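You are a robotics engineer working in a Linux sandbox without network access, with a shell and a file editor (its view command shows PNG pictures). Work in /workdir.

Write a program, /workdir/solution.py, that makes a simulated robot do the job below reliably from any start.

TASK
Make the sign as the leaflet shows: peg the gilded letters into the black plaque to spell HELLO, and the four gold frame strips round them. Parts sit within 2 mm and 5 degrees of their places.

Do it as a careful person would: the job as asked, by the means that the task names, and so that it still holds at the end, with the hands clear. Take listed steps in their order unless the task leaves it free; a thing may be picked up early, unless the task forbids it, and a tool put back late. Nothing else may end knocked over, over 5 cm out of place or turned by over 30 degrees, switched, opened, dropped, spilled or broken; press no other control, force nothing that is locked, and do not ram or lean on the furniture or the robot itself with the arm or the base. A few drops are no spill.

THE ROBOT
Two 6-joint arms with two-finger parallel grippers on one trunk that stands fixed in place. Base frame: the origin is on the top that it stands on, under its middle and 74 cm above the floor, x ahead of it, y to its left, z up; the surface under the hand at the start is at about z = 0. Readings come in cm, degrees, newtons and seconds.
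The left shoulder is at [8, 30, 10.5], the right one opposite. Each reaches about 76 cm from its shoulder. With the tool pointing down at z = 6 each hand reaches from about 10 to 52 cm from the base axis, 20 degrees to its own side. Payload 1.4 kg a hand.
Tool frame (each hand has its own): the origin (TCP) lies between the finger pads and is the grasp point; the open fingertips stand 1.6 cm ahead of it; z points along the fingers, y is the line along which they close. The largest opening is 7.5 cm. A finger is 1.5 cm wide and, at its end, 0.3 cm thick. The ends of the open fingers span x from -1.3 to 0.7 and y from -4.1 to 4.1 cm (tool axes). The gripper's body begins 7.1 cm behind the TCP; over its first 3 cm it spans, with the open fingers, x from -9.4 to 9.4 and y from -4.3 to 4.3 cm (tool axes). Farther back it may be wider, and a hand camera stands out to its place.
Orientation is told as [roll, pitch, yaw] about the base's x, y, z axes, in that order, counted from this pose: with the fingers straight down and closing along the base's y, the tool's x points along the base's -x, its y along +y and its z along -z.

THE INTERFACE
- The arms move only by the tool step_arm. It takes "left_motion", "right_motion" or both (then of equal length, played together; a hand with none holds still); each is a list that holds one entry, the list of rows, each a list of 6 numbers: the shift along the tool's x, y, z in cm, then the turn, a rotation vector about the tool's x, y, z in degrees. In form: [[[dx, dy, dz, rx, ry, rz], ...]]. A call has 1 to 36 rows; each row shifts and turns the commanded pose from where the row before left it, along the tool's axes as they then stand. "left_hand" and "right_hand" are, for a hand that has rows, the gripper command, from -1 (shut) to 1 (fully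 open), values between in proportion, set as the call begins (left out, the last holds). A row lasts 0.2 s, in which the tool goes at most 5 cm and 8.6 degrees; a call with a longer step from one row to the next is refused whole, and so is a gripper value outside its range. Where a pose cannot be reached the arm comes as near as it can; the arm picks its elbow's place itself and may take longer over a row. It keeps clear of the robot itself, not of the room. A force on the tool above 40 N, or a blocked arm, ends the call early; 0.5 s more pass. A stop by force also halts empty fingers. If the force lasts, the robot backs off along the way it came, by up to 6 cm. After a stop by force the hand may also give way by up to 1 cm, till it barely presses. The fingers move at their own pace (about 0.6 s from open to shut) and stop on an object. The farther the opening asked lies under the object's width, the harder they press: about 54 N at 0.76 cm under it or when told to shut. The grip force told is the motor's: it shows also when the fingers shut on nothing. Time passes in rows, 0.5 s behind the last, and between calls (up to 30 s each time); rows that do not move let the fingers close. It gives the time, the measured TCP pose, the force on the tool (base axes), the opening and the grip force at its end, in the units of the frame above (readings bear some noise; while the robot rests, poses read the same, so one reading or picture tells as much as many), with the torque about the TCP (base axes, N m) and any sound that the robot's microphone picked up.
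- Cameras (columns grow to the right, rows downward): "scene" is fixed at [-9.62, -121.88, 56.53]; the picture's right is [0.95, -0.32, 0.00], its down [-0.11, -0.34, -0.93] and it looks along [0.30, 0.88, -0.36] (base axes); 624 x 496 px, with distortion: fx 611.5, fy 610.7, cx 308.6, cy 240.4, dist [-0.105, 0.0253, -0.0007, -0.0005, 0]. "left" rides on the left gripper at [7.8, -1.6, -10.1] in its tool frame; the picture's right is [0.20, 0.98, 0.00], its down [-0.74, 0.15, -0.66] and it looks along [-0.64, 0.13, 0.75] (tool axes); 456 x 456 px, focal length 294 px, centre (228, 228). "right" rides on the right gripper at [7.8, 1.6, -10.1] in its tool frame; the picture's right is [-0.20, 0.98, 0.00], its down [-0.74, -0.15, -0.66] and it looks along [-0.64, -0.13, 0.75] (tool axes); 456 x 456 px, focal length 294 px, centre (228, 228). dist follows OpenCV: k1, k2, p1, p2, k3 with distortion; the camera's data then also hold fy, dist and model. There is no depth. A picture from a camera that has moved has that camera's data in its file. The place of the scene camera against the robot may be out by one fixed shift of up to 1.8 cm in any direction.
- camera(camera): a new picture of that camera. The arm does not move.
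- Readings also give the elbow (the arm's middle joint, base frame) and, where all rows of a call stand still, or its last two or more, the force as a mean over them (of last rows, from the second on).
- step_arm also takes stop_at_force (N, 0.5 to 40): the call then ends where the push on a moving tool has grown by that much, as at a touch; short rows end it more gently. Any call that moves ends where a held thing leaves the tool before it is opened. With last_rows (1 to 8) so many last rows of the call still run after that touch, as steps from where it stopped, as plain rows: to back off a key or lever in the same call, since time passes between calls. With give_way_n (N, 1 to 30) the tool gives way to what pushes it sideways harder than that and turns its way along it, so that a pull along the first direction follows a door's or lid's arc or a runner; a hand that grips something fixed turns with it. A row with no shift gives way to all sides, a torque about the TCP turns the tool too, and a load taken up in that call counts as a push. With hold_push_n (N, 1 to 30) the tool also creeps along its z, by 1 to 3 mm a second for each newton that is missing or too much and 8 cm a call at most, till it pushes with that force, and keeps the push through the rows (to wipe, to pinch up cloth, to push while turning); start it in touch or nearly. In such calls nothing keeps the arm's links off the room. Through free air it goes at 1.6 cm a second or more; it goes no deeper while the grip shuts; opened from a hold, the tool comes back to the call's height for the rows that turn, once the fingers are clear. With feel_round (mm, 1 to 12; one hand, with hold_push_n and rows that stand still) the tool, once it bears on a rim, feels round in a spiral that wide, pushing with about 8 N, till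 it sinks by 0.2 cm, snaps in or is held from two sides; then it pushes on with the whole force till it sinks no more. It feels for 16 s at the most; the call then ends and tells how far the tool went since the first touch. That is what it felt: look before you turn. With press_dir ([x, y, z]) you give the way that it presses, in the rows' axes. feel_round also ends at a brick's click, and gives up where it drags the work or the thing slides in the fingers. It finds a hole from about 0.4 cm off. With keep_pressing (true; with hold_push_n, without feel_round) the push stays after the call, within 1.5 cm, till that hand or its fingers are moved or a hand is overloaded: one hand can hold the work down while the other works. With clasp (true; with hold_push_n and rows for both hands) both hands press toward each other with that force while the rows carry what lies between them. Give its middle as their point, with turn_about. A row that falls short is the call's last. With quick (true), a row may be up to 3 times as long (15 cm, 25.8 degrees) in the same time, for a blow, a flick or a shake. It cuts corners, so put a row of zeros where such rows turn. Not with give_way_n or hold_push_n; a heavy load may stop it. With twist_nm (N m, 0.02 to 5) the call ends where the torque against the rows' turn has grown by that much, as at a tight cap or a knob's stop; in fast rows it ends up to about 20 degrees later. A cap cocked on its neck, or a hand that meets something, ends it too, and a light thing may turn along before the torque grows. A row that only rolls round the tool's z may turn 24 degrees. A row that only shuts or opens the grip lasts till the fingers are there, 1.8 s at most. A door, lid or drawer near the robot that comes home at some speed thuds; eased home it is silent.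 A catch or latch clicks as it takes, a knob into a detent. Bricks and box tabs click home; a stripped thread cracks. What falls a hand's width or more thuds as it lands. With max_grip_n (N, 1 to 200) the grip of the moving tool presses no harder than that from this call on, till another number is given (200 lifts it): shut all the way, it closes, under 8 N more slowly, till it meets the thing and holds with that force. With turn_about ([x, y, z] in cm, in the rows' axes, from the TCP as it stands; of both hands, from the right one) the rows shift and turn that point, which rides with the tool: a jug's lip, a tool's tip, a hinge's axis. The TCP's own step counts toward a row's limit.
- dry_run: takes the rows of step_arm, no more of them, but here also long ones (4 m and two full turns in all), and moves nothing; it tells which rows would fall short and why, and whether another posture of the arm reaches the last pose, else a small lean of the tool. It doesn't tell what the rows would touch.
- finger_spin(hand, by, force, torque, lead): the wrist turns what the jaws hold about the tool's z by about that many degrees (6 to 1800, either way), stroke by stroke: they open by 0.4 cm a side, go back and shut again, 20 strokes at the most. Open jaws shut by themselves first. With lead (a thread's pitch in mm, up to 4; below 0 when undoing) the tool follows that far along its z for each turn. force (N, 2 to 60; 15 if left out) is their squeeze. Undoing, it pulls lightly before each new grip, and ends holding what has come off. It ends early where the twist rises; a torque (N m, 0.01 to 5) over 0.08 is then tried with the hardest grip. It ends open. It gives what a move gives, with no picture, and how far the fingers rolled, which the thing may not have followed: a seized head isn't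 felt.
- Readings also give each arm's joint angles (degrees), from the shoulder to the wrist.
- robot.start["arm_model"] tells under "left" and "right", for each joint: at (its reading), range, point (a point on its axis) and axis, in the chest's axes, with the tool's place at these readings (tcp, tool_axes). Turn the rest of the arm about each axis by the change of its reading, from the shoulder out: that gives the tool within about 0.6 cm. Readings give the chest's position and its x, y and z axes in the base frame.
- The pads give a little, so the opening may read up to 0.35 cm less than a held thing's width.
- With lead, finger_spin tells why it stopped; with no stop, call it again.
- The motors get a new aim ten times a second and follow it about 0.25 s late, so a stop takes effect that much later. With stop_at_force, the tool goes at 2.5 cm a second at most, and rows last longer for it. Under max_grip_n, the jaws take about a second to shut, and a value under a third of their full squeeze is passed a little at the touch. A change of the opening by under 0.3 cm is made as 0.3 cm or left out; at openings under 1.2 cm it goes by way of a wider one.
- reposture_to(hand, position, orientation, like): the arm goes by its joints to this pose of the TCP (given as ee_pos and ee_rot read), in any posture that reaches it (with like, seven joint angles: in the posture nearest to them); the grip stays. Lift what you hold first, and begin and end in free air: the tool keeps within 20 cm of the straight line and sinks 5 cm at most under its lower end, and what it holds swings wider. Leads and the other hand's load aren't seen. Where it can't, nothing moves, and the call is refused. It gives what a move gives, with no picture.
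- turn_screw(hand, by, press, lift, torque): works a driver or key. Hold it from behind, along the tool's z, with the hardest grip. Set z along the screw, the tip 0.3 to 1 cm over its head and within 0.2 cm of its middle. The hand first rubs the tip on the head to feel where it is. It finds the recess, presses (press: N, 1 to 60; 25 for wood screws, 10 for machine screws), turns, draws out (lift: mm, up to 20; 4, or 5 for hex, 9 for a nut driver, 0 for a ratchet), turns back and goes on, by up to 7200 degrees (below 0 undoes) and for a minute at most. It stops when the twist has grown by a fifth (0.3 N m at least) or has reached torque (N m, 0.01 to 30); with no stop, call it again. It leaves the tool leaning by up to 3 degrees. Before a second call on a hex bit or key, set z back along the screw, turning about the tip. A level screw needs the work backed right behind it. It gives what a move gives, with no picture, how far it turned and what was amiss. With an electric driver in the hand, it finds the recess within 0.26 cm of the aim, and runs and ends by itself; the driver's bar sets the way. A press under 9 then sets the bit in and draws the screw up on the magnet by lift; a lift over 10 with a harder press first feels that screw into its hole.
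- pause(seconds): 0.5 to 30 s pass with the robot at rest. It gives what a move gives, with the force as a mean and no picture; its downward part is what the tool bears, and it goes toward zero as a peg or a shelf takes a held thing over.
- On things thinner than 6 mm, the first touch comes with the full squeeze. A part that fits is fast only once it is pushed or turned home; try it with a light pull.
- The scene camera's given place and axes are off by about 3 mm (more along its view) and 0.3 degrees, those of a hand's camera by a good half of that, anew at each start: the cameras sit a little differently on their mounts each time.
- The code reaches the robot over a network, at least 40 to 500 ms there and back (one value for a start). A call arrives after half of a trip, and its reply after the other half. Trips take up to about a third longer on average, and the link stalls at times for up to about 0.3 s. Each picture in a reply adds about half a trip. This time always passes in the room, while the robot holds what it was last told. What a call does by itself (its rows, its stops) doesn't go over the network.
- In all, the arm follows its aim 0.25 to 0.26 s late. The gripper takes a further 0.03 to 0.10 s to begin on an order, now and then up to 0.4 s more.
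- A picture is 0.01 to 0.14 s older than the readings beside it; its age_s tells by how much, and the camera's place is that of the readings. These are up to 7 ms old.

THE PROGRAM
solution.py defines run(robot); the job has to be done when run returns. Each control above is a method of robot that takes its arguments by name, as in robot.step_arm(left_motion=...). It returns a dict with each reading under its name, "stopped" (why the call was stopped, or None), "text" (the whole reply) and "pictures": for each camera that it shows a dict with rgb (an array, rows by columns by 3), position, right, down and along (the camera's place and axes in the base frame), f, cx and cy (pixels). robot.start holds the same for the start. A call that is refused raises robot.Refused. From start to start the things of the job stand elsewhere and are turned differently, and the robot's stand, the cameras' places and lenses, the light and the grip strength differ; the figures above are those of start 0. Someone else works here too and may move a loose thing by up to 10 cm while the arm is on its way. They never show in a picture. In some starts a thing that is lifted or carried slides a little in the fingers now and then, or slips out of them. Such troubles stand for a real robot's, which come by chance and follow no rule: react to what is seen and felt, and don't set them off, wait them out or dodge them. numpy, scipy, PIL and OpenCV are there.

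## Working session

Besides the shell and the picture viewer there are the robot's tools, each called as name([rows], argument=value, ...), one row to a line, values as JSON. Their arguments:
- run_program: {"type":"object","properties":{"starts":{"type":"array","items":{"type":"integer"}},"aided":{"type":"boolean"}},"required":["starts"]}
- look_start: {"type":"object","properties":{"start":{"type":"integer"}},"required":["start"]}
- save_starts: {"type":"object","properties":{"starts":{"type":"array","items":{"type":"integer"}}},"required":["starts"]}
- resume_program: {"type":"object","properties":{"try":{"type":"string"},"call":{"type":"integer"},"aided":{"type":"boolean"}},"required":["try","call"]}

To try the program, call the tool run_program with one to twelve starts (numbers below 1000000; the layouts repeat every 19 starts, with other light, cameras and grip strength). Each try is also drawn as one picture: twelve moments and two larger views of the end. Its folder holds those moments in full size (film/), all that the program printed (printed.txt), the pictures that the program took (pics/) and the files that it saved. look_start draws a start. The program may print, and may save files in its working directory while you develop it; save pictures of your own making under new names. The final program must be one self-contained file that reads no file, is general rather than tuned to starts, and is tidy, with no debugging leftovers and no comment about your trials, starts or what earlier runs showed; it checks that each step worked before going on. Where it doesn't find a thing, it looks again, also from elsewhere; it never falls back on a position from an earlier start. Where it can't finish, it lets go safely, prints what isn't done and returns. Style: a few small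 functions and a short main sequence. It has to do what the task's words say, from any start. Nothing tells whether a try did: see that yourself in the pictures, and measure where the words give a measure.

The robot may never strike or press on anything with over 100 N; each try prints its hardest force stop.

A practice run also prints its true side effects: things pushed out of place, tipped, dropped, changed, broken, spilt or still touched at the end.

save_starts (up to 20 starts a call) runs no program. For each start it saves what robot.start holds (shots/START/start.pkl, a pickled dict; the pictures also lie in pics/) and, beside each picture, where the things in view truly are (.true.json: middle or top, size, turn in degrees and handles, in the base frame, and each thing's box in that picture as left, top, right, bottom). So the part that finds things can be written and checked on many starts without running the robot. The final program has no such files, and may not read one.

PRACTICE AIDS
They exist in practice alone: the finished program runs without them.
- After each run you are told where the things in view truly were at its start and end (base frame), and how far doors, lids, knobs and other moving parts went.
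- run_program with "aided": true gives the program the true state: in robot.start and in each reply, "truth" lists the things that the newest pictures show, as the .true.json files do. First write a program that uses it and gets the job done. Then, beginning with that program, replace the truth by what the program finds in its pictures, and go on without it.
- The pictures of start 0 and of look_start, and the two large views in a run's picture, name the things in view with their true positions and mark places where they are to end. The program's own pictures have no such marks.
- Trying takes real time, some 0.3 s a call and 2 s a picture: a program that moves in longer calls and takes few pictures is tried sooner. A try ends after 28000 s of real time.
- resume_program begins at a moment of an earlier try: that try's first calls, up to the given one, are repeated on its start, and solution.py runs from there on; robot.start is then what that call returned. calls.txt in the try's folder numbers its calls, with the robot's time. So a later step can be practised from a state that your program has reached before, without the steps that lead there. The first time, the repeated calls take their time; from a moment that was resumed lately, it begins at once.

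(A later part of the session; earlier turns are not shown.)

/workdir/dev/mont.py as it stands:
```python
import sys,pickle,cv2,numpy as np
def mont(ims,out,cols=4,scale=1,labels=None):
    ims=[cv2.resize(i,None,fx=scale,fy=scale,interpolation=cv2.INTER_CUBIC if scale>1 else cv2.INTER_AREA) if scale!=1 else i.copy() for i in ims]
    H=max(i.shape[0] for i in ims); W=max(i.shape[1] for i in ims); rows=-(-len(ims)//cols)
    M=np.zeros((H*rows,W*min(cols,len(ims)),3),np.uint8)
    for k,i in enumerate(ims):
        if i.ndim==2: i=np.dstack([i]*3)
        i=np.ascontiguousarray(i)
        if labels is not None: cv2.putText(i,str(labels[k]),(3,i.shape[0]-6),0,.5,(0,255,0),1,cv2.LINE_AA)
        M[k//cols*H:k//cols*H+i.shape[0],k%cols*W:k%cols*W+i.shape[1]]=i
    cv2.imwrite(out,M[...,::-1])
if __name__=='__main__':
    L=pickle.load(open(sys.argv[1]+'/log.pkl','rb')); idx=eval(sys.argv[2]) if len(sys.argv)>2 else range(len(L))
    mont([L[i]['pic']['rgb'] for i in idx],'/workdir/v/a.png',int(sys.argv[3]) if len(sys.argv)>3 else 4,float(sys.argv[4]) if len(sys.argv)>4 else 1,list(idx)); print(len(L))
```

```bash
cd /workdir
grep -n "" runs/019_start4/log.txt | sed -n '/checkpoint long/,$p' | cut -c1-210 | head -120
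```

```text
139:[328 666] == checkpoint long strip
140:[328 666] chosen long strip left 9.7 [ -0.35   0.     2.     0.   165.     0.  ] 1.2 part [ 45.65   4.1    1.93  -0.43   0.29 -91.4 ]
141:[333 679] sight [ 0.11 -0.04 -0.   -0.01  0.05  0.05] 0.64 0.84
142:[335 681] sight [-0.21 -0.01  0.   -0.01  0.11 -0.18] 0.64 0.83
143:[337 684] gripped 1.2 1.12 52.7 [ 0.12 -0.06  0.11 -0.09  0.34 -0.34] [0.1 0.1 1.5]
144:[340 687]   in hand [-0.03  0.07 -0.    0.01 -0.02  0.12] 0.5 0.84
145:[340 687] == checkpoint peg
146:[344 696]   sign [-0.07  0.02 -0.02 -0.05 -0.16 -0.06] 0.56 [64. 55.]
147:[345 696]   sign [ 0.01 -0.05 -0.03 -0.28  0.   -0.2 ] 0.62 [191.  -6.]
148:[346 696]   in hand [-0.13 -0.01 -0.09  0.13 -0.27 -0.03] 0.69 0.83
149:[348 700]   sign [ 0.05 -0.16  0.06 -0.2  -0.04 -0.41] 0.63 [186. -16.]
150:[349 700]   in hand [-0.03  0.01 -0.08 -0.13  0.39 -0.24] 0.82 0.86
151:[349 700] line up [-0.09 -0.16  0.12 -0.09 -0.02 -0.07] [0.6 0.  1.9]
152:[351 703]   sign [ 0.08 -0.04 -0.04 -0.22 -0.06 -0.31] 0.62 [185. -17.]
153:[352 703]   in hand [ 0.03  0.   -0.02 -0.1   0.27 -0.07] 0.82 0.85
154:[352 703] line up [ 0.01 -0.03  0.17  0.01  0.02  0.06] [ 0.2 -0.6  1.5]
155:[353 706]   stopped: stopped in row 6 (left hand): the force on the tool changed by as much as was asked; the commanded pose now lies on the row's line, as far along as the tool got
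156:[354 706]   sign [ 0.05 -0.13 -0.03 -0.17 -0.14 -0.4 ] 0.62 [174. -22.]
157:[355 706]   in hand [-0.01 -0.01 -0.04 -0.11 -0.78  0.05] 0.83 0.87
158:[355 706]   at [-0.02 -0.08  0.22 -0.02 -0.12  0.67] [-1.4  1.1  2.3]
159:[356 724]   felt: ['the left tool went since the first touch: [-0.01, -0.05, -0.04]']
160:[357 724]   sign [ 0.09 -0.04 -0.09 -0.11  0.   -0.21] 0.62 [171. -22.]
161:[358 724]   in hand [-0.04  0.   -0.03 -0.06 -0.94 -0.  ] 0.82 0.88
162:[358 724]   at [ 0.02 -0.04  0.18  0.01 -0.08  0.68] [-3.7  0.9  7.3]
163:[359 742]   felt: ['the left tool went since the first touch: [-0.02, -0.03, -0.04]']
164:[360 742]   sign [ 0.07 -0.07 -0.1  -0.17  0.18 -0.06] 0.65 [183. -22.]
165:[361 742]   in hand [-0.    0.   -0.04 -0.01 -1.22  0.01] 0.83 0.88
166:[361 742]   at [ 0.03 -0.02  0.15  0.03 -0.11  0.73] [-4.7  3.3  6.9]
167:[362 760]   felt: ['the left tool went since the first touch: [-0.02, -0.03, -0.04]']
168:[363 760]   sign [-0.04 -0.16 -0.11 -0.22  0.16 -0.25] 0.65 [184. -22.]
169:[364 760]   in hand [ 0.01  0.   -0.04 -0.01 -0.57  0.  ] 0.81 0.88
170:[364 760]   at [ 0.03 -0.02  0.14  0.02 -0.12  0.73] [ 1.3 -1.3 11.2]
171:[366 764]   sign [ 0.06 -0.1  -0.06 -0.24 -0.03 -0.16] 0.64 [184. -16.]
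172:[367 764]   in hand [-0.02 -0.01 -0.03 -0.04  1.41  0.05] 0.83 0.86
173:[367 764] line up [ 0.62 -0.3  -0.2   0.62 -0.27  0.04] [-0.4 -0.5  6.7]
174:[369 767]   sign [ 0.13 -0.03 -0.08 -0.2   0.03 -0.03] 0.64 [184. -19.]
175:[370 767]   in hand [ 0.01  0.   -0.01 -0.04  0.98 -0.01] 0.81 0.86
176:[370 767] line up [ 0.3  -0.27 -0.21  0.3  -0.37 -0.13] [-4.  -0.7  4.6]
177:[372 770]   sign [ 0.08 -0.04 -0.03 -0.22  0.01 -0.12] 0.67 [204. -19.]
178:[373 770]   in hand [ 0.01 -0.   -0.   -0.01  0.19  0.04] 0.85 0.85
179:[373 770] line up [ 0.22  0.01 -0.22  0.22 -0.15 -0.06] [ 1.9 -2.   5.2]
180:[375 773]   sign [ 0.13 -0.03 -0.06 -0.15  0.01 -0.07] 0.66 [199. -20.]
181:[376 773]   in hand [-0.01  0.   -0.   -0.01  0.09 -0.04] 0.83 0.86
182:[376 773] line up [ 0.19  0.06 -0.21  0.19 -0.05 -0.02] [-0.7  0.   2.9]
183:[377 776]   stopped: stopped in row 4 (left hand): the force on the tool changed by as much as was asked; the commanded pose now lies on the row's line, as far along as the tool got
184:[378 776]   sign [ 0.06 -0.08 -0.03 -0.16 -0.02 -0.16] 0.63 [184. -23.]
185:[379 776]   in hand [0.01 0.   0.01 0.   0.88 0.03] 0.83 0.86
186:[379 776]   at [0.28 0.17 0.87 0.28 0.04 0.77] [-4.3  3.6 -0.6]
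187:[380 794]   felt: ['the left tool went since the first touch: [-0.01, -0.08, -0.06]']
188:[381 794]   sign [ 0.1  -0.06 -0.07 -0.15  0.06 -0.12] 0.64 [183. -21.]
189:[382 794]   in hand [-0.03  0.   -0.04  0.03 -0.67  0.09] 0.83 0.86
190:[382 794]   at [0.35 0.22 0.85 0.35 0.01 0.71] [-3.9  3.   5.5]
191:[383 812]   felt: ['the left tool went since the first touch: [-0.02, -0.01, -0.08]']
192:[384 812]   sign [-0.04 -0.21 -0.11 -0.17  0.16 -0.26] 0.66 [191. -20.]
193:[385 812]   in hand [-0.01  0.   -0.08  0.01  0.01 -0.04] 0.83 0.87
194:[385 812]   at [ 0.37  0.24  0.82  0.36 -0.09  0.75] [-3.5  6.   7.9]
195:[386 830]   felt: ['the left tool went since the first touch: [0.0, -0.09, -0.09]']
196:[387 830]   sign [ 0.13  0.04 -0.1  -0.06  0.11  0.1 ] 0.66 [188. -29.]
197:[388 830]   in hand [ 0.01  0.   -0.07  0.04  1.74 -0.14] 0.83 0.86
198:[388 830]   at [ 0.46  0.26  0.8   0.45 -0.04  0.75] [-1.1 -0.2  6.2]
199:[390 834]   sign [ 0.12 -0.03 -0.08 -0.14  0.08  0.07] 0.66 [187. -20.]
200:[391 834]   in hand [ 0.87 -0.01 -0.26  0.05 -0.16  0.09] 0.77 0.94
201:[391 834] line up [-1.08 -0.43 -0.29 -1.08 -0.62 -0.31] [0.7 0.2 3.5]
202:[393 837]   sign [ 0.12 -0.05 -0.04 -0.14  0.04  0.01] 0.62 [181. -28.]
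203:[394 837]   in hand [-0.2  -0.    0.04  0.05 -0.07  0.  ] 0.76 0.93
204:[394 837] line up [-0.08 -0.18 -0.15 -0.08 -0.31 -0.29] [-0.9  0.   3. ]
205:[396 840]   sign [ 0.12 -0.03 -0.06 -0.22  0.05  0.03] 0.62 [188. -26.]
206:[397 840]   in hand [ 1.18 -0.02  0.03 -0.01 -0.32 -0.04] 0.77 0.93
207:[397 840] line up [-1.34 -0.21 -0.24 -1.34 -0.11 -0.27] [ 2.2 -2.1  7.4]
208:[399 843]   sign [ 0.   -0.15 -0.01 -0.09  0.04 -0.21] 0.6 [172. -23.]
209:[400 843]   in hand [-0.06  0.01  0.01 -0.02  0.06 -0.01] 0.76 0.94
210:[400 843] line up [-0.06  0.   -0.05 -0.06  0.18 -0.24] [0.2 0.2 0.4]
211:[401 846]   stopped: stopped in row 3 (left hand): the force on the tool changed by as much as was asked; the commanded pose now lies on the row's line, as far along as the tool got
212:[402 846]   sign [ 0.1  -0.05  0.02 -0.08  0.03 -0.03] 0.62 [180. -22.]
213:[403 846]   in hand [-0.11 -0.    0.01 -0.01 -0.04  0.08] 0.78 0.92
214:[403 846]   at [0.23 0.15 0.86 0.23 0.2  0.85] [-4.2  3.3 -0.7]
215:[404 864]   felt: ['the left tool went since the first touch: [0.05, 0.13, -0.08]']
216:[405 864]   sign [ 0.18  0.22 -0.07  0.26 -0.03  0.21] 0.58 [165. -24.]
217:[406 864]   in hand [-0.03  0.01  0.02  0.07  3.05  0.01] 0.77 0.93
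218:[406 864]   at [0.22 0.43 0.75 0.22 0.11 0.79] [-3.1  0.9  5. ]
219:[407 882]   felt: ['the left tool went since the first touch: [0.01, 0.04, -0.02]']
220:[408 882]   sign [ 0.18  0.14 -0.05  0.    0.01  0.26] 0.59 [168. -23.]
221:[409 882]   in hand [ 0.02  0.   -0.03  0.04 -1.36 -0.08] 0.77 0.93
222:[409 882]   at [0.11 0.54 0.79 0.11 0.03 0.74] [ 0.8 -3.6  8.4]
223:[410 897]   stopped: stopped in row 1 (left hand): it sank and bears again, or is held from two sides; the commanded pose is now the measured one
224:[410 897]   felt: ['the left tool went since the first touch: [0.87, -0.95, -0.67]']
225:[411 897]   sign [ 0.17  0.02  0.02 -0.06 -0.06  0.04] 0.62 [153. -21.]
226:[412 897]   in hand [-0.25  0.    0.05 -0.02 -1.91  0.02] 0.75 0.94
227:[412 897]   at [ 1.42  1.63 -0.53  1.38  0.76  0.63] [-1.  -0.5  1.9]
228:[415 905] SETBACK the pegs of the long strip do not find their holes
229:[417 907] == checkpoint long strip
230:[417 907] == checkpoint peg
231:[421 914]   sign [ 0.03 -0.04 -0.03  0.04 -0.04 -0.2 ] 0.58 [42. 48.]
232:[422 914]   sign [ 0.01 -0.13  0.03 -0.21 -0.09 -0.17] 0.59 [178. -10.]
233:[423 914]   in hand [ 0.04 -0.    0.08  0.09 -0.47  0.15] 0.72 0.88
234:[425 918]   sign [ 0.05 -0.07 -0.02 -0.18 -0.02 -0.13] 0.59 [171. -24.]
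235:[426 918]   in hand [-0.13  0.    0.01  0.08 -0.06 -0.08] 0.75 0.92
236:[426 918] line up [ 0.24  0.02  0.1   0.24 -0.11  0.23] [ 0.2 -0.7  1. ]
237:[428 921]   sign [ 0.14 -0.01 -0.02 -0.21 -0.07  0.02] 0.59 [173. -24.]
238:[429 921]   in hand [-0.22 -0.    0.03 -0.01  0.09 -0.04] 0.77 0.92
239:[429 921] line up [ 0.37  0.    0.11  0.37 -0.11  0.16] [-0.8  0.2  2.3]
240:[431 924]   sign [ 0.13 -0.02  0.   -0.19  0.   -0.03] 0.62 [186. -25.]
241:[432 924]   in hand [ 0.81 -0.01 -0.25 -0.02 -0.11  0.01] 0.76 0.93
242:[432 924] line up [-0.81 -0.03  0.02 -0.81 -0.07  0.03] [-0.4 -1.8  0.7]
243:[434 928]   sign [ 0.09 -0.07 -0.01 -0.19 -0.02 -0.1 ] 0.59 [169. -22.]
244:[435 928]   in hand [-0.07 -0.   -0.02 -0.04 -0.02 -0.01] 0.76 0.92
245:[435 928] line up [ 0.12 -0.05  0.09  0.12  0.14  0.1 ] [-0.8  0.3  1.9]
246:[436 930]   stopped: stopped in row 4 (left hand): the force on the tool changed by as much as was asked; the commanded pose now lies on the row's line, as far along as the tool got
247:[437 930]   sign [ 0.1  -0.09  0.01 -0.19 -0.05 -0.09] 0.58 [160. -23.]
248:[438 930]   in hand [-0.15 -0.    0.03 -0.01 -0.14  0.11] 0.77 0.93
249:[438 930]   at [ 0.27 -0.12  0.7   0.27  0.03  0.89] [-2.1  1.8  0.1]
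250:[439 949]   felt: ['the left tool went since the first touch: [0.02, -0.01, -0.05]']
251:[440 949]   sign [ 0.19  0.15 -0.06  0.14 -0.06  0.11] 0.58 [160. -23.]
252:[441 949]   in hand [-0.04  0.01 -0.04 -0.02  2.36  0.02] 0.74 0.93
253:[441 949]   at [ 0.39  0.24  0.68  0.38 -0.09  0.91] [-1.2 -2.6  7.2]
254:[442 967]   felt: ['the left tool went since the first touch: [-0.02, -0.08, -0.09]']
255:[443 967]   sign [ 0.14  0.08 -0.08 -0.02 -0.03  0.07] 0.6 [163. -22.]
256:[444 967]   in hand [-0.21  0.   -0.04 -0.01 -1.09 -0.11] 0.76 0.92
257:[444 967]   at [ 0.61  0.13  0.74  0.61 -0.08  0.86] [ 0.1 -1.7  9.1]
258:[445 985]   felt: ['the left tool went since the first touch: [-0.02, -0.1, -0.08]']
```

```bash
cd /workdir; cat dev/sn.py; cat dev/lib.py; cat dev/ed.py
```

```text
import sys,glob,cv2
sys.path.insert(0,'/workdir/dev')
from mont import mont
d=glob.glob(f'/workdir/runs/{sys.argv[1]}*')[0] if '_' not in sys.argv[1] else glob.glob(f"/workdir/runs/{sys.argv[1].replace('_','_start')}")[0]
fs=[f for a in sys.argv[2:] for f in sorted(glob.glob(f"{d}/snap/{int(a.rstrip('abcdefghijklmnopqrstuvwxyz')):04d}_{a.lstrip('0123456789')}*"))]
mont([cv2.imread(f)[...,::-1] for f in fs],'/workdir/v/a.png',4 if len(fs)>6 else 3 if len(fs)!=4 else 2)
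import glob,pickle,sys,time
sys.path.insert(0,'/workdir/dev')
exec(compile(''.join(open(f).read() for f in sorted(glob.glob('/workdir/src/*.py'))),'sol','exec'))
from mont import mont
np.set_printoptions(precision=2,suppress=True,linewidth=170)
def overlay(view,items,scale=3,half=55,centre=None):
    sh,T=items[0]; c=view.project(at(T,sh.middle) if centre is None else centre).round().astype(int); c=np.clip(c,half,455-half)
    im=cv2.resize(np.clip((view.rgb/255.)**.75*280,0,255).astype(np.uint8)[c[1]-half:c[1]+half,c[0]-half:c[0]+half],None,fx=scale,fy=scale,interpolation=cv2.INTER_CUBIC)
    for sh,T in items:
        for p in visible_edges(sh,T,view)[1]:
            cv2.circle(im,tuple((((p-c+half+.5)*scale-.5)*4).round().astype(int)),3,(0,255,0),-1,cv2.LINE_AA,2)
    return im

def log(*a): print(*a)
def records(d):
    f=open(d+'/rec.pkl','rb'); out=[]
    while True:
        try: out.append(pickle.load(f))
        except EOFError: return out
def decoded(r):
    return dict(r,pictures={c:dict(p,rgb=cv2.imdecode(p['rgb'],1)) for c,p in r['pictures'].items()})
class Diverged(BaseException): pass
class Replay:
    class Refused(Exception): pass
    def __init__(s,d,stop=10**9): s.R=records(d); s.start=decoded(s.R[0][2]); s.k=0; s.stop=stop; s.last=s.start
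    def __getattr__(s,name):
        def call(**kw):
            s.k+=1
            if s.k>=min(len(s.R),s.stop) or s.R[s.k][0]!=name: raise Diverged(s.k)
            r=s.R[s.k][2]
            if 'refused' in r: raise s.Refused(r['refused'])
            s.last=decoded(r); return s.last
        return call
def unplain(x):
    if isinstance(x,tuple) and x[0]=='view':
        v=View.__new__(View); v.__dict__.update(x[1]); return v
    return [unplain(y) for y in x] if isinstance(x,list) else x
def kept(f): return unplain(pickle.load(open(f,'rb')))
def dataset(d):
    R=records(d)
    def mk(x):
        if isinstance(x,tuple) and x[0]=='view':
            x=x[1]; v=View(decoded(R[x['call']][2])['pictures'][x['arm']],x['camera'],x['tool'],x['width'],x['white']); v.arm=x['arm']; return v
        return [mk(y) for y in x] if isinstance(x,list) else x
    S,out,truth=mk(pickle.load(open(d+'/views.pkl','rb')))
    return S,out,truth,pickle.load(open(d+'/cal.pkl','rb'))[2]
def bright(v): return np.clip((v.rgb/255.)**.75*280,0,255).astype(np.uint8)
def true_frame(truth,P):
    t=[t for t in truth if 'plaque' in t['name']][0]
    return P@inv(pose(rot(t['yaw']*Z),(*t['centre'][:2],2.4)))
def snap(*a): pass
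def checkpoint(*a): pass
_h=open('/workdir/dev/hook.py').read(); exec(_h[_h.index('def restore'):_h.index('def resumed')])
def rundir(s): return glob.glob(f"/workdir/runs/{s.replace('_','_start')}"+('' if '_' in s else '*'))[0]
def cell_at(d,call): return restore(None,f'{rundir(d)}/cp_{call}.pkl')
def views_of(d,cell,calls,first=0):
    out={}; calls=set(calls); cell=copy.deepcopy(cell); k=first
    for a in cell.arms: a.load=None
    for name,kw,r in records(rundir(d))[1:]:
        if 'refused' in r: continue
        k+=1
        if name=='camera':
            if k in calls:
                a=cell.arms[kw['camera']=='right']; t=a.tool(); out[k]=View(decoded(r)['pictures'][a.name],t@a.camera(),t,a.width,a.white); out[k].arm=a.name
        else: cell.arms['right_motion' in kw].read(r)
    return out
def sub(f, a, b):
    import glob
    f=glob.glob(f'/workdir/src/{f}_*.py')[0] if len(f)==1 else f
    s=open(f).read(); assert s.count(a)==1,(f,a,s.count(a)); open(f,'w').write(s.replace(a,b))
def cut(f, a, b, new):
    import glob
    f=glob.glob(f'/workdir/src/{f}_*.py')[0]
    s=open(f).read(); i=s.index(a); j=s.index(b,i+1) if b else len(s); open(f,'w').write(s[:i]+new+s[j:])
```

```bash
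cd /workdir; python dev/sn.py 019_4 352 355 364 367 376 388h; ls runs/019_start4/snap | sed -n '/0345/,/0368/p' | tr '\n' ' '
```

```text
0345_sign.jpg 0346_hand0.jpg 0346_hand1.jpg 0348_sign.jpg 0349_hand0.jpg 0349_hand1.jpg 0351_sign.jpg 0352_hand0.jpg 0352_hand1.jpg 0354_sign.jpg 0355_hand0.jpg 0355_hand1.jpg 0357_sign.jpg 0358_hand0.jpg 0358_hand1.jpg 0360_sign.jpg 0361_hand0.jpg 0361_hand1.jpg 0363_sign.jpg 0364_hand0.jpg 0364_hand1.jpg 0366_sign.jpg 0367_hand0.jpg 0367_hand1.jpg 0369_sign.jpg 0370_hand0.jpg 0370_hand1.jpg 0372_sign.jpg 0373_hand0.jpg 0373_hand1.jpg 0375_sign.jpg 0376_hand0.jpg 0376_hand1.jpg 0378_sign.jpg 0379_hand0.jpg 0379_hand1.jpg 0381_sign.jpg 0382_hand0.jpg 0382_hand1.jpg 0384_sign.jpg 0385_hand0.jpg 0385_hand1.jpg 0387_sign.jpg 0388_hand0.jpg 0388_hand1.jpg 0390_sign.jpg 0391_hand0.jpg 0391_hand1.jpg 0393_sign.jpg 0394_hand0.jpg 0394_hand1.jpg 0396_sign.jpg 0397_hand0.jpg 0397_hand1.jpg 0399_sign.jpg 0400_hand0.jpg 0400_hand1.jpg 0402_sign.jpg 0403_hand0.jpg 0403_hand1.jpg 0405_sign.jpg 0406_hand0.jpg 0406_hand1.jpg 0408_sign.jpg 0409_hand0.jpg 0409_hand1.jpg 0411_sign.jpg 0412_hand0.jpg 0412_hand1.jpg 0421_sign.jpg 0422_sign.jpg 0423_hand0.jpg 0423_hand1.jpg 0425_sign.jpg 0426_hand0.jpg 0426_hand1.jpg 0428_sign.jpg 0429_hand0.jpg 0429_hand1.jpg 0431_sign.jpg 0432_hand0.jpg 0432_hand1.jpg 0434_sign.jpg 0435_hand0.jpg 0435_hand1.jpg 0437_sign.jpg 0438_hand0.jpg 0438_hand1.jpg 0440_sign.jpg 0441_hand0.jpg 0441_hand1.jpg 0443_sign.jpg 0444_hand0.jpg 0444_hand1.jpg 0446_sign.jpg 0447_hand0.jpg 0447_hand1.jpg 0449_sign.jpg 0450_hand0.jpg 0450_hand1.jpg 0452_sign.jpg 0453_hand0.jpg 0453_hand1.jpg 0455_sign.jpg 0456_hand0.jpg 0456_hand1.jpg 0458_sign.jpg 0459_hand0.jpg 0459_hand1.jpg 0461_sign.jpg 0462_hand0.jpg 0462_hand1.jpg 0464_sign.jpg 0465_hand0.jpg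 0465_hand1.jpg 0467_sign.jpg 0468_hand0.jpg 0468_hand1.jpg 0470_sign.jpg 0471_hand0.jpg 0471_hand1.jpg 0473_sign.jpg 0474_hand0.jpg 0474_hand1.jpg 0476_sign.jpg 0477_hand0.jpg 0477_hand1.jpg 0479_sign.jpg 0480_hand0.jpg 0480_hand1.jpg 0482_sign.jpg 0483_hand0.jpg 0483_hand1.jpg 0485_sign.jpg 0486_hand0.jpg 0486_hand1.jpg 0488_sign.jpg 0489_hand0.jpg 0489_hand1.jpg 0491_sign.jpg 0492_hand0.jpg 0492_hand1.jpg 0494_sign.jpg 0495_hand0.jpg 0495_hand1.jpg 0502_hand0.jpg 0506_sight.jpg 0508_sight.jpg 0517_hand0.jpg 
```

View /workdir/v/a.png

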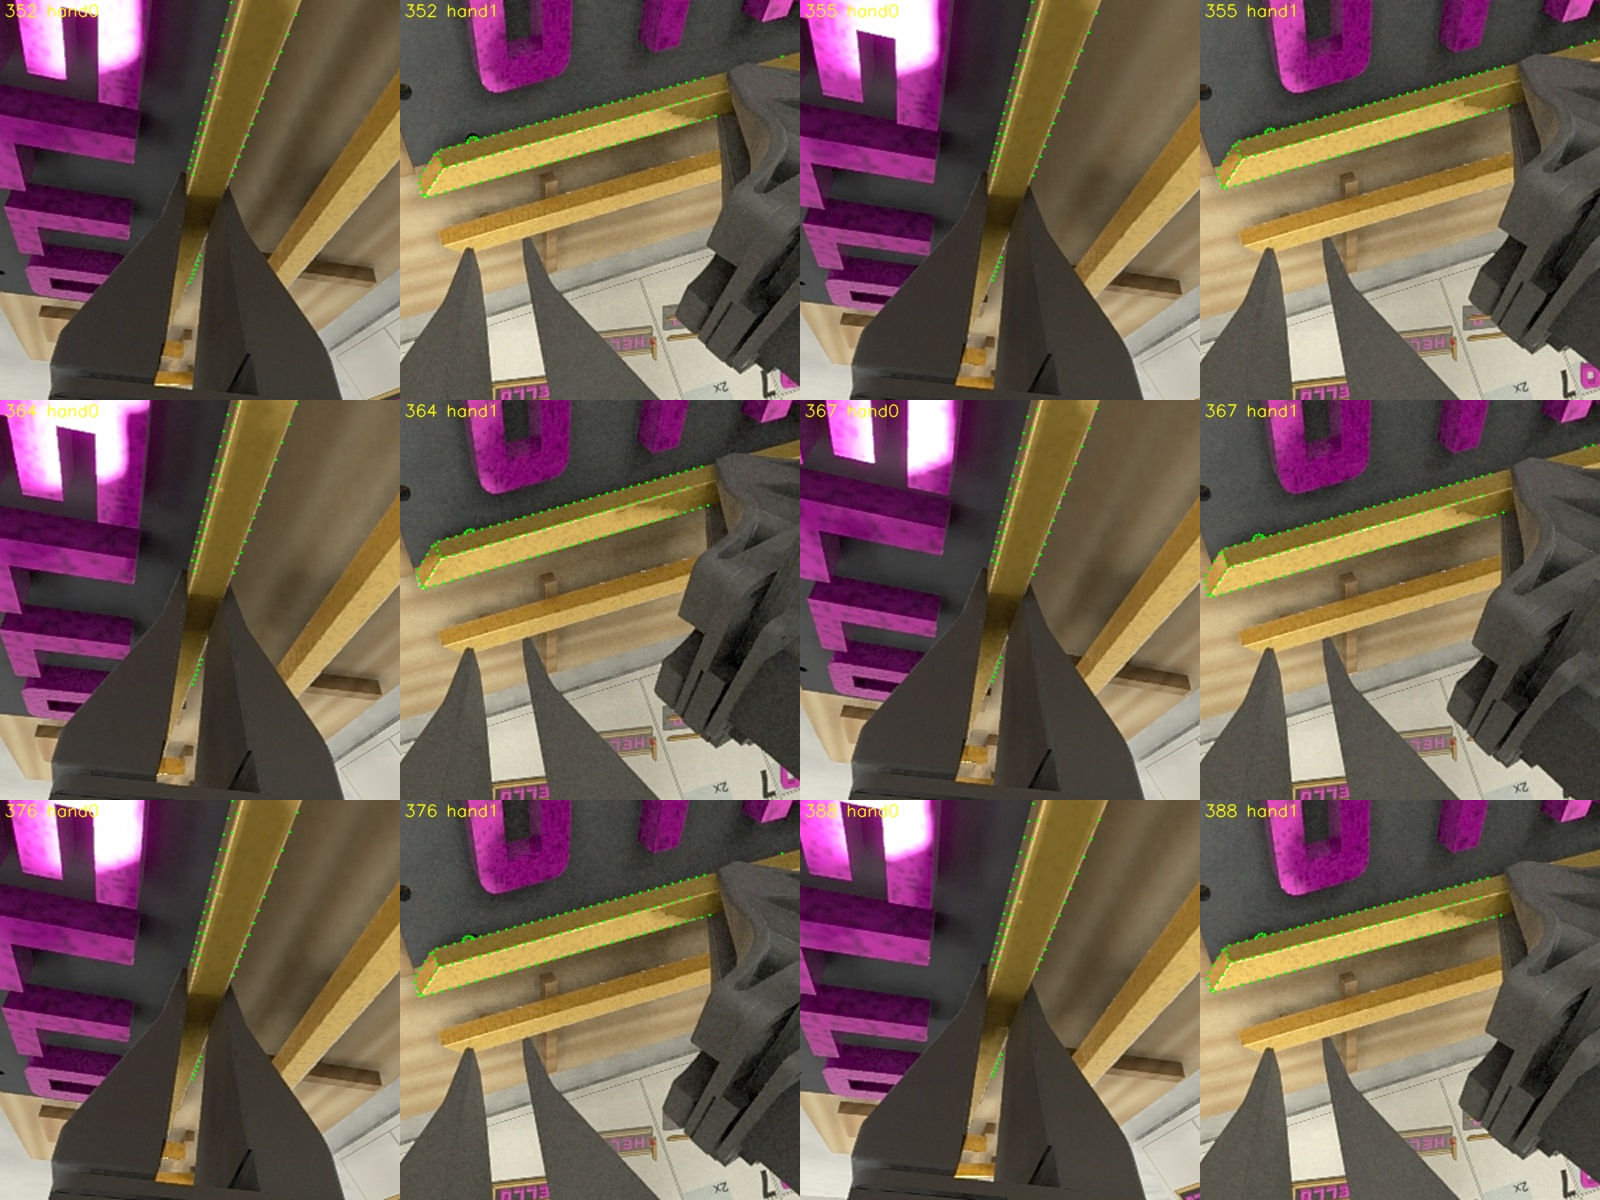

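```bash
cd /workdir; for s in 2 7; do echo "== $s"; sed -n '/checkpoint long/,$p' runs/019_start$s/log.txt | grep -v "sign \[\|in hand" | cut -c1-170; done
```

```text
== 2
[351 636] == checkpoint long strip
[351 636] chosen long strip right 9.5 [  0.35   0.     2.   178.46   0.   -23.49] 1.2 part [ 44.55  -6.68   2.07   0.14  -0.   -90.09]
[356 647] sight [-0.08  0.01  0.   -0.   -0.04  0.01] 0.71 0.81
[358 649] sight [-0.05 -0.01  0.   -0.04 -0.01  0.19] 0.64 0.79
[360 652] gripped 1.2 1.1 58.9 [-0.04  0.03  0.05 -0.03  0.33 -0.07] [2.9 0.5 3.9]
[363 655] == checkpoint peg
[372 665] line up [-0.08 -0.22  0.25 -0.08 -0.09  0.3 ] [ 0.2 -0.9  1.7]
[375 668] line up [ 0.07 -0.07  0.01  0.07 -0.05  0.1 ] [ 0.1 -0.2  0.8]
[378 670] line up [-0.06  0.03 -0.01 -0.06  0.03 -0.04] [-1.2 -1.8  1.1]
[379 673]   stopped: stopped in row 6 (right hand): the force on the tool changed by as much as was asked; the commanded pose now lies on the row's line, as far along as 
[381 673]   at [-0.02  0.08  0.05 -0.03  0.06 -0.18] [-1.3 -1.4  1. ]
[383 679]   stopped: stopped in row 6 (right hand): the force on the tool changed by as much as was asked; the commanded pose now lies on the row's line, as far along as 
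[383 679]   pushed [-0.07  0.03  0.08 -0.08  0.09 -0.21] [-4.4 -3.8  0. ]
[392 690] seated long strip [-0.01  0.03  0.09 -0.01  0.05 -0.05] 0.78 0.9
[392 690] seated long strip [-0.01  0.02  0.1  -0.01  0.05 -0.04] 0.78 0.9
[392 690] seated long strip [-0.04 -0.07  0.54 -0.05  0.1  -0.21] 0.48 0.87
[392 690] == checkpoint long strip
[392 690] chosen long strip left 4.5 [  0.35   0.     2.   178.46   0.   -23.49] 1.2 part [39.76 -6.27  2.09 -1.01 -1.01 89.88]
[398 703] sight [ 0.05 -0.05 -0.   -0.01 -0.14 -0.08] 0.54 0.86
[400 704] sight [-0.09  0.05  0.    0.1   0.08  0.14] 0.5 0.83
[404 709] gripped 1.2 1.1 59.0 [-0.18 -0.1  -0.04  0.16 -0.18  0.11] [-5.2  5.4 -0.5]
[407 712] == checkpoint peg
[416 722] line up [-0.09  0.02  0.01 -0.09  0.13  0.01] [-0.3  0.7  1.4]
[419 724] line up [-0.05  0.03 -0.03 -0.05  0.01  0.07] [-0.7  0.1  1.5]
[420 727]   stopped: stopped in row 6 (left hand): the force on the tool changed by as much as was asked; the commanded pose now lies on the row's line, as far along as t
[422 727]   at [ 0.    0.16  0.57 -0.    0.13  0.18] [-1.7  2.6  0.5]
[423 745]   felt: ['the left tool went since the first touch: [0.05, -0.03, -0.07]']
[425 745]   at [-0.03  0.1   0.67 -0.04 -0.01  0.05] [ 1.6 -3.7  9.7]
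[426 762]   felt: ['the left tool went since the first touch: [0.02, -0.02, -0.07]']
[428 762]   at [-0.04  0.09  0.66 -0.04  0.01  0.04] [ 2.  -1.6  8.8]
[429 779]   felt: ['the left tool went since the first touch: [0.09, 0.08, -0.52]']
[431 779]   at [ 0.08 -0.11 -0.14  0.08 -0.01 -0.06] [-1.2 -4.4  6.7]
[433 784]   pushed [ 0.33 -0.14 -0.36  0.33  0.03 -0.27] [-2.2 -1.1 22.4]
[442 795] seated long strip [ 0.01 -0.01 -0.04  0.01  0.01 -0.  ] 0.82 0.87
[442 795] seated long strip [ 0.01 -0.   -0.03  0.01  0.01  0.  ] 0.82 0.87
[442 795] seated long strip [ 0.01 -0.01  0.59  0.   -0.01  0.1 ] 0.45 0.84
[442 795] == checkpoint short strip
[442 795] chosen short strip right 30.6 [ -0.35   0.     2.     0.   165.     0.  ] 1.2 part [ 38.22 -40.41   1.95   1.52  -0.12 -25.01]
[448 812] sight [ 0.15 -0.07 -0.01 -0.19  0.23 -0.1 ] 0.68 0.76
[450 814] sight [ 0.02 -0.01 -0.01 -0.15  0.21  0.06] 0.66 0.74
[452 817] gripped 1.2 1.1 59.2 [-0.03 -0.05  0.07  0.22  0.06  0.27] [3.7 0.4 5.3]
[455 820] == checkpoint peg
[464 832] line up [-0.29  0.23  0.33 -0.29  0.21  0.27] [2.7 5.1 5.9]
[467 834] line up [-0.09 -0.05 -0.31 -0.09 -0.06 -0.3 ] [4.5 7.1 1.1]
[470 837] line up [-0.02 -0.13 -0.25 -0.02 -0.13 -0.21] [4.  7.1 0.8]
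[473 840] line up [-0.06 -0.1  -0.09 -0.06 -0.12 -0.11] [3.9 7.9 1.1]
[476 842]   at [ 0.05 -0.01  0.05  0.05 -0.01  0.08] [2.  4.1 1.1]
[478 848]   pushed [ 0.1   0.01 -0.18  0.1   0.   -0.14] [ 1.3  4.3 11.4]
[485 856] seated short strip [0.   0.03 0.01 0.   0.03 0.01] 0.62 0.86
[485 856] seated short strip [0.   0.03 0.02 0.   0.03 0.02] 0.62 0.86
[485 856] seated short strip [0.05 0.02 0.87 0.05 0.05 0.86] 0.36 0.64
[485 856] == checkpoint short strip
[485 856] chosen short strip right 25.4 [-3.7   1.35  0.7  90.   -0.   -0.  ] 1.4 part [ 38.7  -30.58   1.61  70.61  68.43  67.84]
[490 867] sight [ 0.02  0.14 -0.01  0.04  0.23  0.2 ] 0.8 0.89
[492 869] sight [ 0.05  0.06 -0.01  0.01  0.04  0.03] 0.78 0.9
[500 878] gripped 1.4 1.28 59.0 [ 0.   -0.25 -0.13  0.65  0.09 -0.26] [-3.6 -2.5 27.3]
[503 880] handover left [  -1.33    0.      1.87   -0.   -150.     -0.  ] 1.2 [  18.02    9.49   14.53  -15.93  -48.75 -164.56] 0.621450844776641
[503 880] == checkpoint hand
[509 895] sight [ 0.15 -0.19 -0.45 -0.35  0.05  0.19] 0.68 0.75
[511 896] sight [-0.01 -0.01 -0.06 -0.09 -0.25 -0.3 ] 0.6 0.76
[513 899] gripped 1.2 1.12 59.4 [-0.1  -0.05  0.1   0.19 -0.31  0.07] [-1.1 -1.1  3.5]
[518 907] == checkpoint peg
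[527 920] line up [-0.05 -0.16  0.4  -0.05 -0.14  0.4 ] [ 1.6 -7.8  4.3]
[530 923] line up [ 0.1   0.06 -0.4   0.1   0.06 -0.4 ] [  1.6 -10.2  -0.1]
[533 926] line up [ 0.09  0.03 -0.25  0.09  0.02 -0.26] [ 1.8 -8.5  1.1]
[536 928] line up [ 0.06  0.06 -0.18  0.06  0.06 -0.2 ] [ 0.4 -9.1  0.8]
[539 930]   at [-0.02  0.    0.   -0.02  0.02 -0.06] [ 0.6 -7.8  4.3]
[541 936]   pushed [-0.1  -0.03 -0.26 -0.1  -0.01 -0.35] [-1.9  1.   8.1]
[548 945] seated short strip [-0.01  0.01  0.02 -0.01  0.01 -0.01] 0.53 0.71
[548 945] seated short strip [-0.01  0.    0.03 -0.01  0.   -0.  ] 0.52 0.71
[548 945] seated short strip [ 0.1   0.1   0.84  0.07 -0.05  1.33] 0.32 0.63
[548 945] == checkpoint done
[555 960] seated O [-0.01 -0.   -0.01 -0.01 -0.    0.  ] 0.71 1.0
[555 960] seated O [-0.01 -0.    0.   -0.01 -0.    0.01] 0.71 1.0
[555 960] seated O [-0.04  0.02  0.04 -0.03  0.03 -0.01] 0.71 1.0
[555 960] seated E [ 0.02  0.   -0.03  0.02  0.    0.  ] 0.72 1.0
[555 960] seated E [ 0.02 -0.   -0.02  0.02 -0.    0.01] 0.71 1.0
[555 960] seated E [ 0.08 -0.08 -0.02  0.06 -0.09  0.12] 0.65 1.0
[555 960] seated H [-0.02  0.    0.01 -0.02  0.   -0.03] 0.74 1.0
[555 960] seated H [-0.02  0.    0.01 -0.02  0.   -0.03] 0.74 1.0
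[555 960] seated H [-0.15  0.13  0.43 -0.18  0.14 -0.04] 0.5 1.0
[555 960] seated L [ 0.   -0.02 -0.03  0.   -0.02 -0.01] 0.68 1.0
[555 960] seated L [-0.   -0.02 -0.02 -0.   -0.02  0.  ] 0.68 1.0
[555 960] seated L [-0.   -0.1  -0.01  0.01 -0.09  0.06] 0.67 1.0
[555 960] seated L [0.01 0.   0.   0.01 0.   0.03] 0.68 1.0
[555 960] seated L [0.01 0.   0.01 0.01 0.   0.04] 0.68 1.0
[555 960] seated L [ 0.03 -0.04 -0.    0.02 -0.04  0.08] 0.67 1.0
[555 960] seated long strip [ 0.    0.01 -0.02  0.    0.    0.01] 0.67 0.88
[555 960] seated long strip [ 0.    0.   -0.02  0.    0.    0.02] 0.67 0.88
[555 960] seated long strip [-0.04 -0.12  0.08 -0.04 -0.06  0.06] 0.65 0.88
[555 960] seated long strip [-0.   -0.   -0.05 -0.   -0.02 -0.06] 0.88 0.84
[555 960] seated long strip [-0.    0.   -0.04 -0.   -0.01 -0.05] 0.88 0.84
[555 960] seated long strip [ 0.06  0.01  0.2   0.05 -0.04  0.02] 0.71 0.85
[555 960] seated short strip [ 0.    0.01 -0.02  0.    0.   -0.02] 0.71 0.7
[555 960] seated short strip [-0.01 -0.    0.06 -0.01 -0.    0.02] 0.68 0.7
[555 960] seated short strip [0.12 0.22 0.96 0.12 0.17 0.92] 0.52 0.58
[555 960] seated short strip [0.   0.   0.04 0.   0.   0.05] 0.56 0.78
[555 960] seated short strip [0.   0.   0.05 0.   0.   0.07] 0.55 0.78
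[555 960] seated short strip [0.02 0.19 0.22 0.01 0.17 0.41] 0.34 0.74
[556 965] cpu 68
== 7
[450 892] == checkpoint long strip
[450 892] chosen long strip right 9.7 [  0.35   0.     2.   178.46   0.   -23.49] 1.2 part [ 45.55  -3.84   2.03   0.36  -0.36 -88.43]
[456 908] sight [-0.04  0.02  0.01  0.02  0.14  0.47] 0.48 0.8
[458 910] sight [ 0.05  0.02  0.01  0.02  0.1  -0.06] 0.46 0.78
[460 913] gripped 1.2 1.1 56.6 [ 0.11 -0.07  0.12 -0.25 -0.24 -0.1 ] [-3.9 -2.9  0.8]
[463 916] == checkpoint peg
[472 928] line up [-0.1  -0.22  0.06 -0.1  -0.13  0.1 ] [ 0.3 -0.4  1.7]
[475 930] line up [ 0.05  0.1   0.1   0.05 -0.01  0.07] [-0.7 -0.3  2.8]
[478 933] line up [ 0.04  0.09  0.09  0.04 -0.01  0.07] [ 0.2 -0.6  1.3]
[479 936]   stopped: stopped in row 6 (right hand): the force on the tool changed by as much as was asked; the commanded pose now lies on the row's line, as far along as 
[481 936]   at [ 0.03  0.04  0.    0.03 -0.03  0.14] [ 0.  -0.2  1.3]
[483 942]   stopped: stopped in row 5 (right hand): the force on the tool changed by as much as was asked; the commanded pose now lies on the row's line, as far along as 
[483 942]   pushed [0.07 0.11 0.03 0.07 0.02 0.12] [-3.7 -2.1 -1. ]
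[492 952] seated long strip [ 0.    0.01 -0.04  0.    0.02 -0.05] 0.66 0.91
[492 952] seated long strip [ 0.    0.   -0.03  0.    0.02 -0.04] 0.66 0.91
[492 952] seated long strip [0.07 0.01 0.57 0.07 0.11 0.75] 0.23 0.76
[492 952] == checkpoint long strip
[492 952] chosen long strip left 4.6 [  0.35   0.     2.   178.46   0.   -23.49] 1.2 part [40.79 -3.92  2.07 -1.03 -1.1  91.61]
[498 965] sight [-0.07 -0.03 -0.    0.01 -0.14  0.02] 0.53 0.85
[500 967] sight [-0.04 -0.02  0.   -0.01  0.07  0.14] 0.56 0.85
[503 971] gripped 1.2 1.1 57.3 [-0.11  0.    0.04  0.1  -0.27  0.1 ] [ 3.9 -4.9  4.3]
[506 974] == checkpoint peg
[515 984] line up [ 0.01 -0.06  0.12  0.01  0.08  0.06] [-0.7 -0.9  1.4]
[518 987] line up [-0.02  0.04  0.12 -0.02  0.08  0.03] [-0.5 -0.2  0.9]
[521 990]   at [ 0.02  0.05  0.06  0.02  0.01 -0.03] [ 0.4 -1.2  8.3]
[523 995]   pushed [ 0.09  0.05 -0.11  0.09  0.04 -0.24] [ 0.  1. 22.]
[532 1006] seated long strip [ 0.    0.01 -0.03  0.    0.03 -0.04] 0.82 0.88
[532 1006] seated long strip [ 0.    0.02 -0.02  0.    0.03 -0.03] 0.82 0.87
[532 1006] seated long strip [ 0.08 -0.05  0.06  0.06  0.08  0.94] 0.36 0.79
[532 1006] == checkpoint short strip
[532 1006] chosen short strip right 39.4 [ -0.35   0.     2.     0.   165.     0.  ] 1.2 part [ 47.21 -27.09   1.93   0.75   4.22   4.39]
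[538 1028] sight [ 0.07 -0.03 -0.   -0.14  0.09  0.15] 0.51 0.74
[540 1030] sight [ 0.01 -0.07 -0.01 -0.04  0.1   0.06] 0.51 0.71
[542 1033] gripped 1.2 1.1 56.6 [-0.05 -0.    0.14 -0.07  0.05  0.04] [-6.9  0.5  1.2]
[545 1036] == checkpoint peg
[554 1048] line up [-0.16  0.07 -0.1  -0.16  0.06 -0.13] [4.5 7.1 1.3]
[557 1051] line up [-0.01  0.06  0.04 -0.01  0.04  0.03] [3.8 6.7 0.6]
[560 1053]   at [-0.1   0.02  0.09 -0.1   0.01  0.07] [-2.3 -3.3  2.5]
[562 1059]   pushed [-0.21  0.02 -0.19 -0.21  0.04 -0.21] [ 1.5  1.5 16.8]
[569 1067] seated short strip [ 0.    0.01 -0.01  0.    0.01  0.01] 0.54 0.87
[569 1067] seated short strip [0.01 0.   0.01 0.01 0.   0.05] 0.53 0.87
[569 1067] seated short strip [ 0.01 -0.01  0.88  0.01 -0.01  0.86] 0.35 0.66
[569 1067] == checkpoint short strip
[569 1067] chosen short strip right 33.9 [   0.      1.35    0.7    -0.   -127.28  127.28] 1.4 part [ 25.08 -35.17   1.6   89.22 -16.78 -17.32]
[574 1080] sight [-0.07 -0.06 -0.01 -0.19  0.05 -0.48] 0.64 0.86
[576 1081] sight [-0.02  0.05 -0.01 -0.22  0.06 -0.05] 0.64 0.86
[578 1084] gripped 1.4 1.29 57.5 [ 0.11  0.05  0.01  0.04  0.01 -0.18] [ 1.5 -0.9  2.5]
[581 1087] handover left [ -4.13   0.     0.45  90.     0.   155.88] 1.2 [ 32.97  -7.99  14.45 128.46 -45.41 -33.44] 1.388552304746473
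[581 1087] == checkpoint hand
[587 1103] sight [ 0.05  0.02 -0.03 -0.    0.01 -0.01] 0.79 0.55
[590 1107] SETBACK the short strip is not where it was
[593 1113] == checkpoint short strip
[593 1113] handover left [ -4.05   0.     0.35  68.88   0.   166.3 ] 1.2 [ 32.84  -7.87  14.47 129.4  -37.73 -15.83] 1.358572501265069
[593 1113] == checkpoint hand
[599 1125] sight [ 0.   -0.2  -0.03 -0.01 -0.04 -0.09] 0.63 0.12
[602 1129] SETBACK the short strip is not where it was
[605 1135] == checkpoint short strip
[605 1135] handover left [ -3.95   0.     0.27  46.59   0.   173.87] 1.2 [ 32.85  -7.87  14.47 129.34 -37.88 -15.76] 1.1946325132689595
[605 1135] == checkpoint hand
[611 1148] sight [-0.07 -0.21 -0.13  0.14  0.24 -0.11] 0.6 0.56
[613 1149] sight [-0.07  0.05  0.06  0.12  0.14 -0.15] 0.65 0.31
[616 1153] SETBACK the short strip is not where it was
[624 1172] cpu 106
```

```bash
cd /workdir; for s in 6; do echo "== $s"; sed -n '/checkpoint long/,$p' runs/019_start$s/log.txt | grep -v "sign \[" | cut -c1-150; done
```

```text
== 6
[356 665] == checkpoint long strip
[356 665] chosen long strip right 8.1 [  0.     0.     1.78 180.    -0.     0.  ] 1.2 part [ 44.99 -15.02   1.92   0.26  -0.15 -90.43]
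[361 674] sight [-0.04 -0.    0.01  0.05  0.09  0.26] 0.51 0.86
[363 675] sight [ 0.04 -0.01  0.01  0.02  0.11 -0.23] 0.51 0.86
[367 680] gripped 1.2 1.12 54.6 [ 0.02 -0.05  0.05  0.04  0.11 -0.1 ] [-0.5 -0.8  0.6]
[370 683]   in hand [-0.   -0.08 -0.   -0.02  0.02 -0.1 ] 0.4 0.91
[370 683] == checkpoint peg
[376 691]   in hand [-0.17  0.   -0.22  0.    0.37  0.34] 0.58 0.83
[379 694]   in hand [ 0.02  0.02 -0.07  0.03  0.17 -0.05] 0.71 0.9
[379 694] line up [ 0.02 -0.06  0.09  0.02 -0.12  0.12] [-0.6 -0.3  1.1]
[382 696]   in hand [-0.02  0.01 -0.05  0.06 -0.1  -0.03] 0.71 0.9
[382 696] line up [ 0.01 -0.04  0.2   0.01 -0.01  0.11] [-0.2 -0.3  2.7]
[383 698]   stopped: stopped in row 5 (right hand): the force on the tool changed by as much as was asked; the commanded pose now lies on the row's li
[385 698]   in hand [-0.01  0.   -0.03 -0.03 -0.78 -0.04] 0.74 0.9
[385 698]   at [-0.    0.1   0.93 -0.01 -0.04  0.54] [-4.8 -1.4 -1.8]
[386 716]   felt: ['the right tool went since the first touch: [0.01, -0.03, 0.02]']
[388 716]   in hand [ 0.03  0.01 -0.1  -0.02  1.46  0.05] 0.73 0.91
[388 716]   at [ 0.08  0.14  0.23  0.08 -0.07  0.43] [-2.8 -1.2  8.6]
[389 734]   felt: ['the right tool went since the first touch: [0.01, -0.02, 0.0]']
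[391 734]   in hand [-0.01  0.   -0.05  0.03  0.58  0.  ] 0.73 0.9
[391 734]   at [ 0.08  0.11  0.32  0.08 -0.05  0.46] [-2.9  0.5  7.7]
[392 751]   felt: ['the right tool went since the first touch: [0.03, -0.03, -0.01]']
[394 751]   in hand [ 0.    0.   -0.05  0.02 -0.53 -0.05] 0.75 0.9
[394 751]   at [ 0.1   0.1   0.47  0.1  -0.08  0.38] [-1.9 -1.6  5.4]
[397 753]   in hand [-0.01  0.    0.    0.07 -0.49 -0.08] 0.76 0.89
[397 753] line up [ 0.38 -0.29 -0.23  0.38 -0.2   0.01] [-2.  -2.5  4.3]
[400 756]   in hand [-0.01  0.    0.01  0.03 -0.12 -0.04] 0.76 0.89
[400 756] line up [ 0.24 -0.05 -0.23  0.24 -0.03 -0.1 ] [1.5 0.4 5.8]
[403 758]   in hand [-0.01 -0.    0.01  0.02  0.02  0.01] 0.75 0.89
[403 758] line up [ 0.15  0.08 -0.15  0.15  0.02  0.01] [-1.  -1.6  1.5]
[406 761]   in hand [ 0.01 -0.    0.01  0.01 -0.07 -0.  ] 0.76 0.9
[406 761] line up [ 0.04  0.04 -0.09  0.04 -0.02 -0.1 ] [ 0.2 -0.8  1.7]
[407 763]   stopped: stopped in row 5 (right hand): the force on the tool changed by as much as was asked; the commanded pose now lies on the row's li
[409 763]   in hand [-0.01  0.   -0.02  0.01 -0.03 -0.  ] 0.73 0.9
[409 763]   at [ 0.05  0.05  0.35  0.05 -0.08  0.45] [-2.9 -1.6 -1.1]
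[410 781]   felt: ['the right tool went since the first touch: [0.01, -0.03, 0.01]']
[412 781]   in hand [ 0.01  0.01 -0.09  0.01  0.17  0.07] 0.73 0.9
[412 781]   at [ 0.09  0.09  0.4   0.08 -0.08  0.56] [-2.5 -2.3  8.6]
[413 798]   felt: ['the right tool went since the first touch: [0.0, -0.02, 0.0]']
[415 798]   in hand [ 0.01 -0.   -0.01  0.    0.48 -0.06] 0.74 0.9
[415 798]   at [ 0.07  0.01  0.55  0.07 -0.05  0.48] [ 0.1  3.6 11.9]
[416 815]   felt: ['the right tool went since the first touch: [0.0, -0.03, 0.02]']
[418 815]   in hand [ 0.01  0.   -0.04  0.03  1.18  0.05] 0.74 0.89
[418 815]   at [ 0.09  0.04  0.57  0.09 -0.05  0.57] [-2.6  2.4  9.4]
[421 818]   in hand [-0.03 -0.    0.03  0.03 -1.59 -0.05] 0.76 0.89
[421 818] line up [ 0.55 -0.5  -0.07  0.55 -0.32 -0.04] [-0.1 -0.7  7.1]
[424 820]   in hand [-0.01 -0.    0.02  0.01 -1.11  0.01] 0.75 0.89
[424 820] line up [ 0.53 -0.22 -0.07  0.53 -0.21 -0.07] [-0.1 -0.4 10. ]
[427 823]   in hand [ 0.01 -0.    0.    0.06 -0.36  0.05] 0.75 0.89
[427 823] line up [ 0.27  0.09 -0.1   0.27 -0.02 -0.04] [1.9 1.4 7.7]
[430 825]   in hand [-0.01 -0.    0.01  0.03 -0.06 -0.01] 0.74 0.89
[430 825] line up [ 0.1   0.07 -0.2   0.1  -0.01 -0.14] [0.4 0.7 1.8]
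[431 827]   stopped: stopped in row 4 (right hand): the force on the tool changed by as much as was asked; the commanded pose now lies on the row's li
[433 827]   in hand [-0.01  0.   -0.02 -0.02 -0.02 -0.02] 0.74 0.89
[433 827]   at [ 0.09  0.07  0.47  0.09 -0.04  0.58] [-1.4  0.2  3.7]
[434 845]   felt: ['the right tool went since the first touch: [0.02, -0.01, -0.01]']
[436 845]   in hand [ 0.01  0.01 -0.06 -0.01 -0.14 -0.07] 0.72 0.89
[436 845]   at [ 0.1   0.07  0.57  0.1  -0.04  0.56] [-2.5 -2.1  7.7]
[437 862]   felt: ['the right tool went since the first touch: [0.0, -0.02, 0.0]']
[439 862]   in hand [ 0.04  0.   -0.03 -0.02 -0.71  0.01] 0.7 0.89
[439 862]   at [0.1  0.02 0.69 0.1  0.02 0.46] [-3.4 -1.6  7.5]
[440 879]   felt: ['the right tool went since the first touch: [0.01, -0.02, -0.01]']
[442 879]   in hand [ 0.   -0.   -0.   -0.01  0.54  0.08] 0.72 0.89
[442 879]   at [0.11 0.02 0.69 0.11 0.02 0.45] [-3.3 -1.   5.6]
[445 887] SETBACK the pegs of the long strip do not find their holes
[447 888] == checkpoint long strip
[447 888] handover left [ -4.44   0.     0.16  90.     0.   155.88] 1.2 [ 32.3    9.97  22.14  94.84  18.97 -51.66] 1.5780823414373497
[447 888] == checkpoint hand
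[449 896]   in hand [-0.    0.01  0.   -0.   -0.07 -0.03] 0.43 0.81
[453 901] sight [ 0.32  0.09 -0.14 -0.1  -0.04 -0.12] 0.41 0.7
[455 902] sight [ 0.02  0.08 -0.01 -0.04 -0.02 -0.07] 0.26 0.53
[458 906] SETBACK the long strip is not where it was
[461 911] == checkpoint long strip
[461 911] handover left [-8.17  0.    0.02  0.   60.    0.  ] 1.2 [ 32.16   1.02  21.89  79.39  21.62 -49.77] 1.6032060357604176
[461 911] == checkpoint hand
[463 915]   in hand [-0.    0.    0.   -0.   -0.06 -0.07] 0.49 0.82
[467 923] sight [ 0.02  0.38  0.   -0.1   0.22 -0.02] 0.54 0.67
[469 924] sight [ 0.04  0.13 -0.05 -0.1   0.02  0.09] 0.61 0.68
[472 928] gripped 1.2 1.11 54.3 [ 0.04 -0.07  0.04  0.13  0.02 -0.24] [ 1.6 -1.   3. ]
[477 937]   in hand [-0.14  0.   -0.01 -0.03  0.07 -0.3 ] 0.59 0.74
[477 937] handover right [   0.35    0.      2.     -0.   -165.     -0.  ] 1.2 [ 34.72 -16.37  20.05  48.77 -15.91 -70.72] 2.8130387434526734
[477 937] == checkpoint hand
[479 942]   in hand [-0.06 -0.01  0.01 -0.02 -0.18  0.2 ] 0.42 0.51
[479 942] SETBACK there is no free spot on the table
[480 954] cpu 88
```

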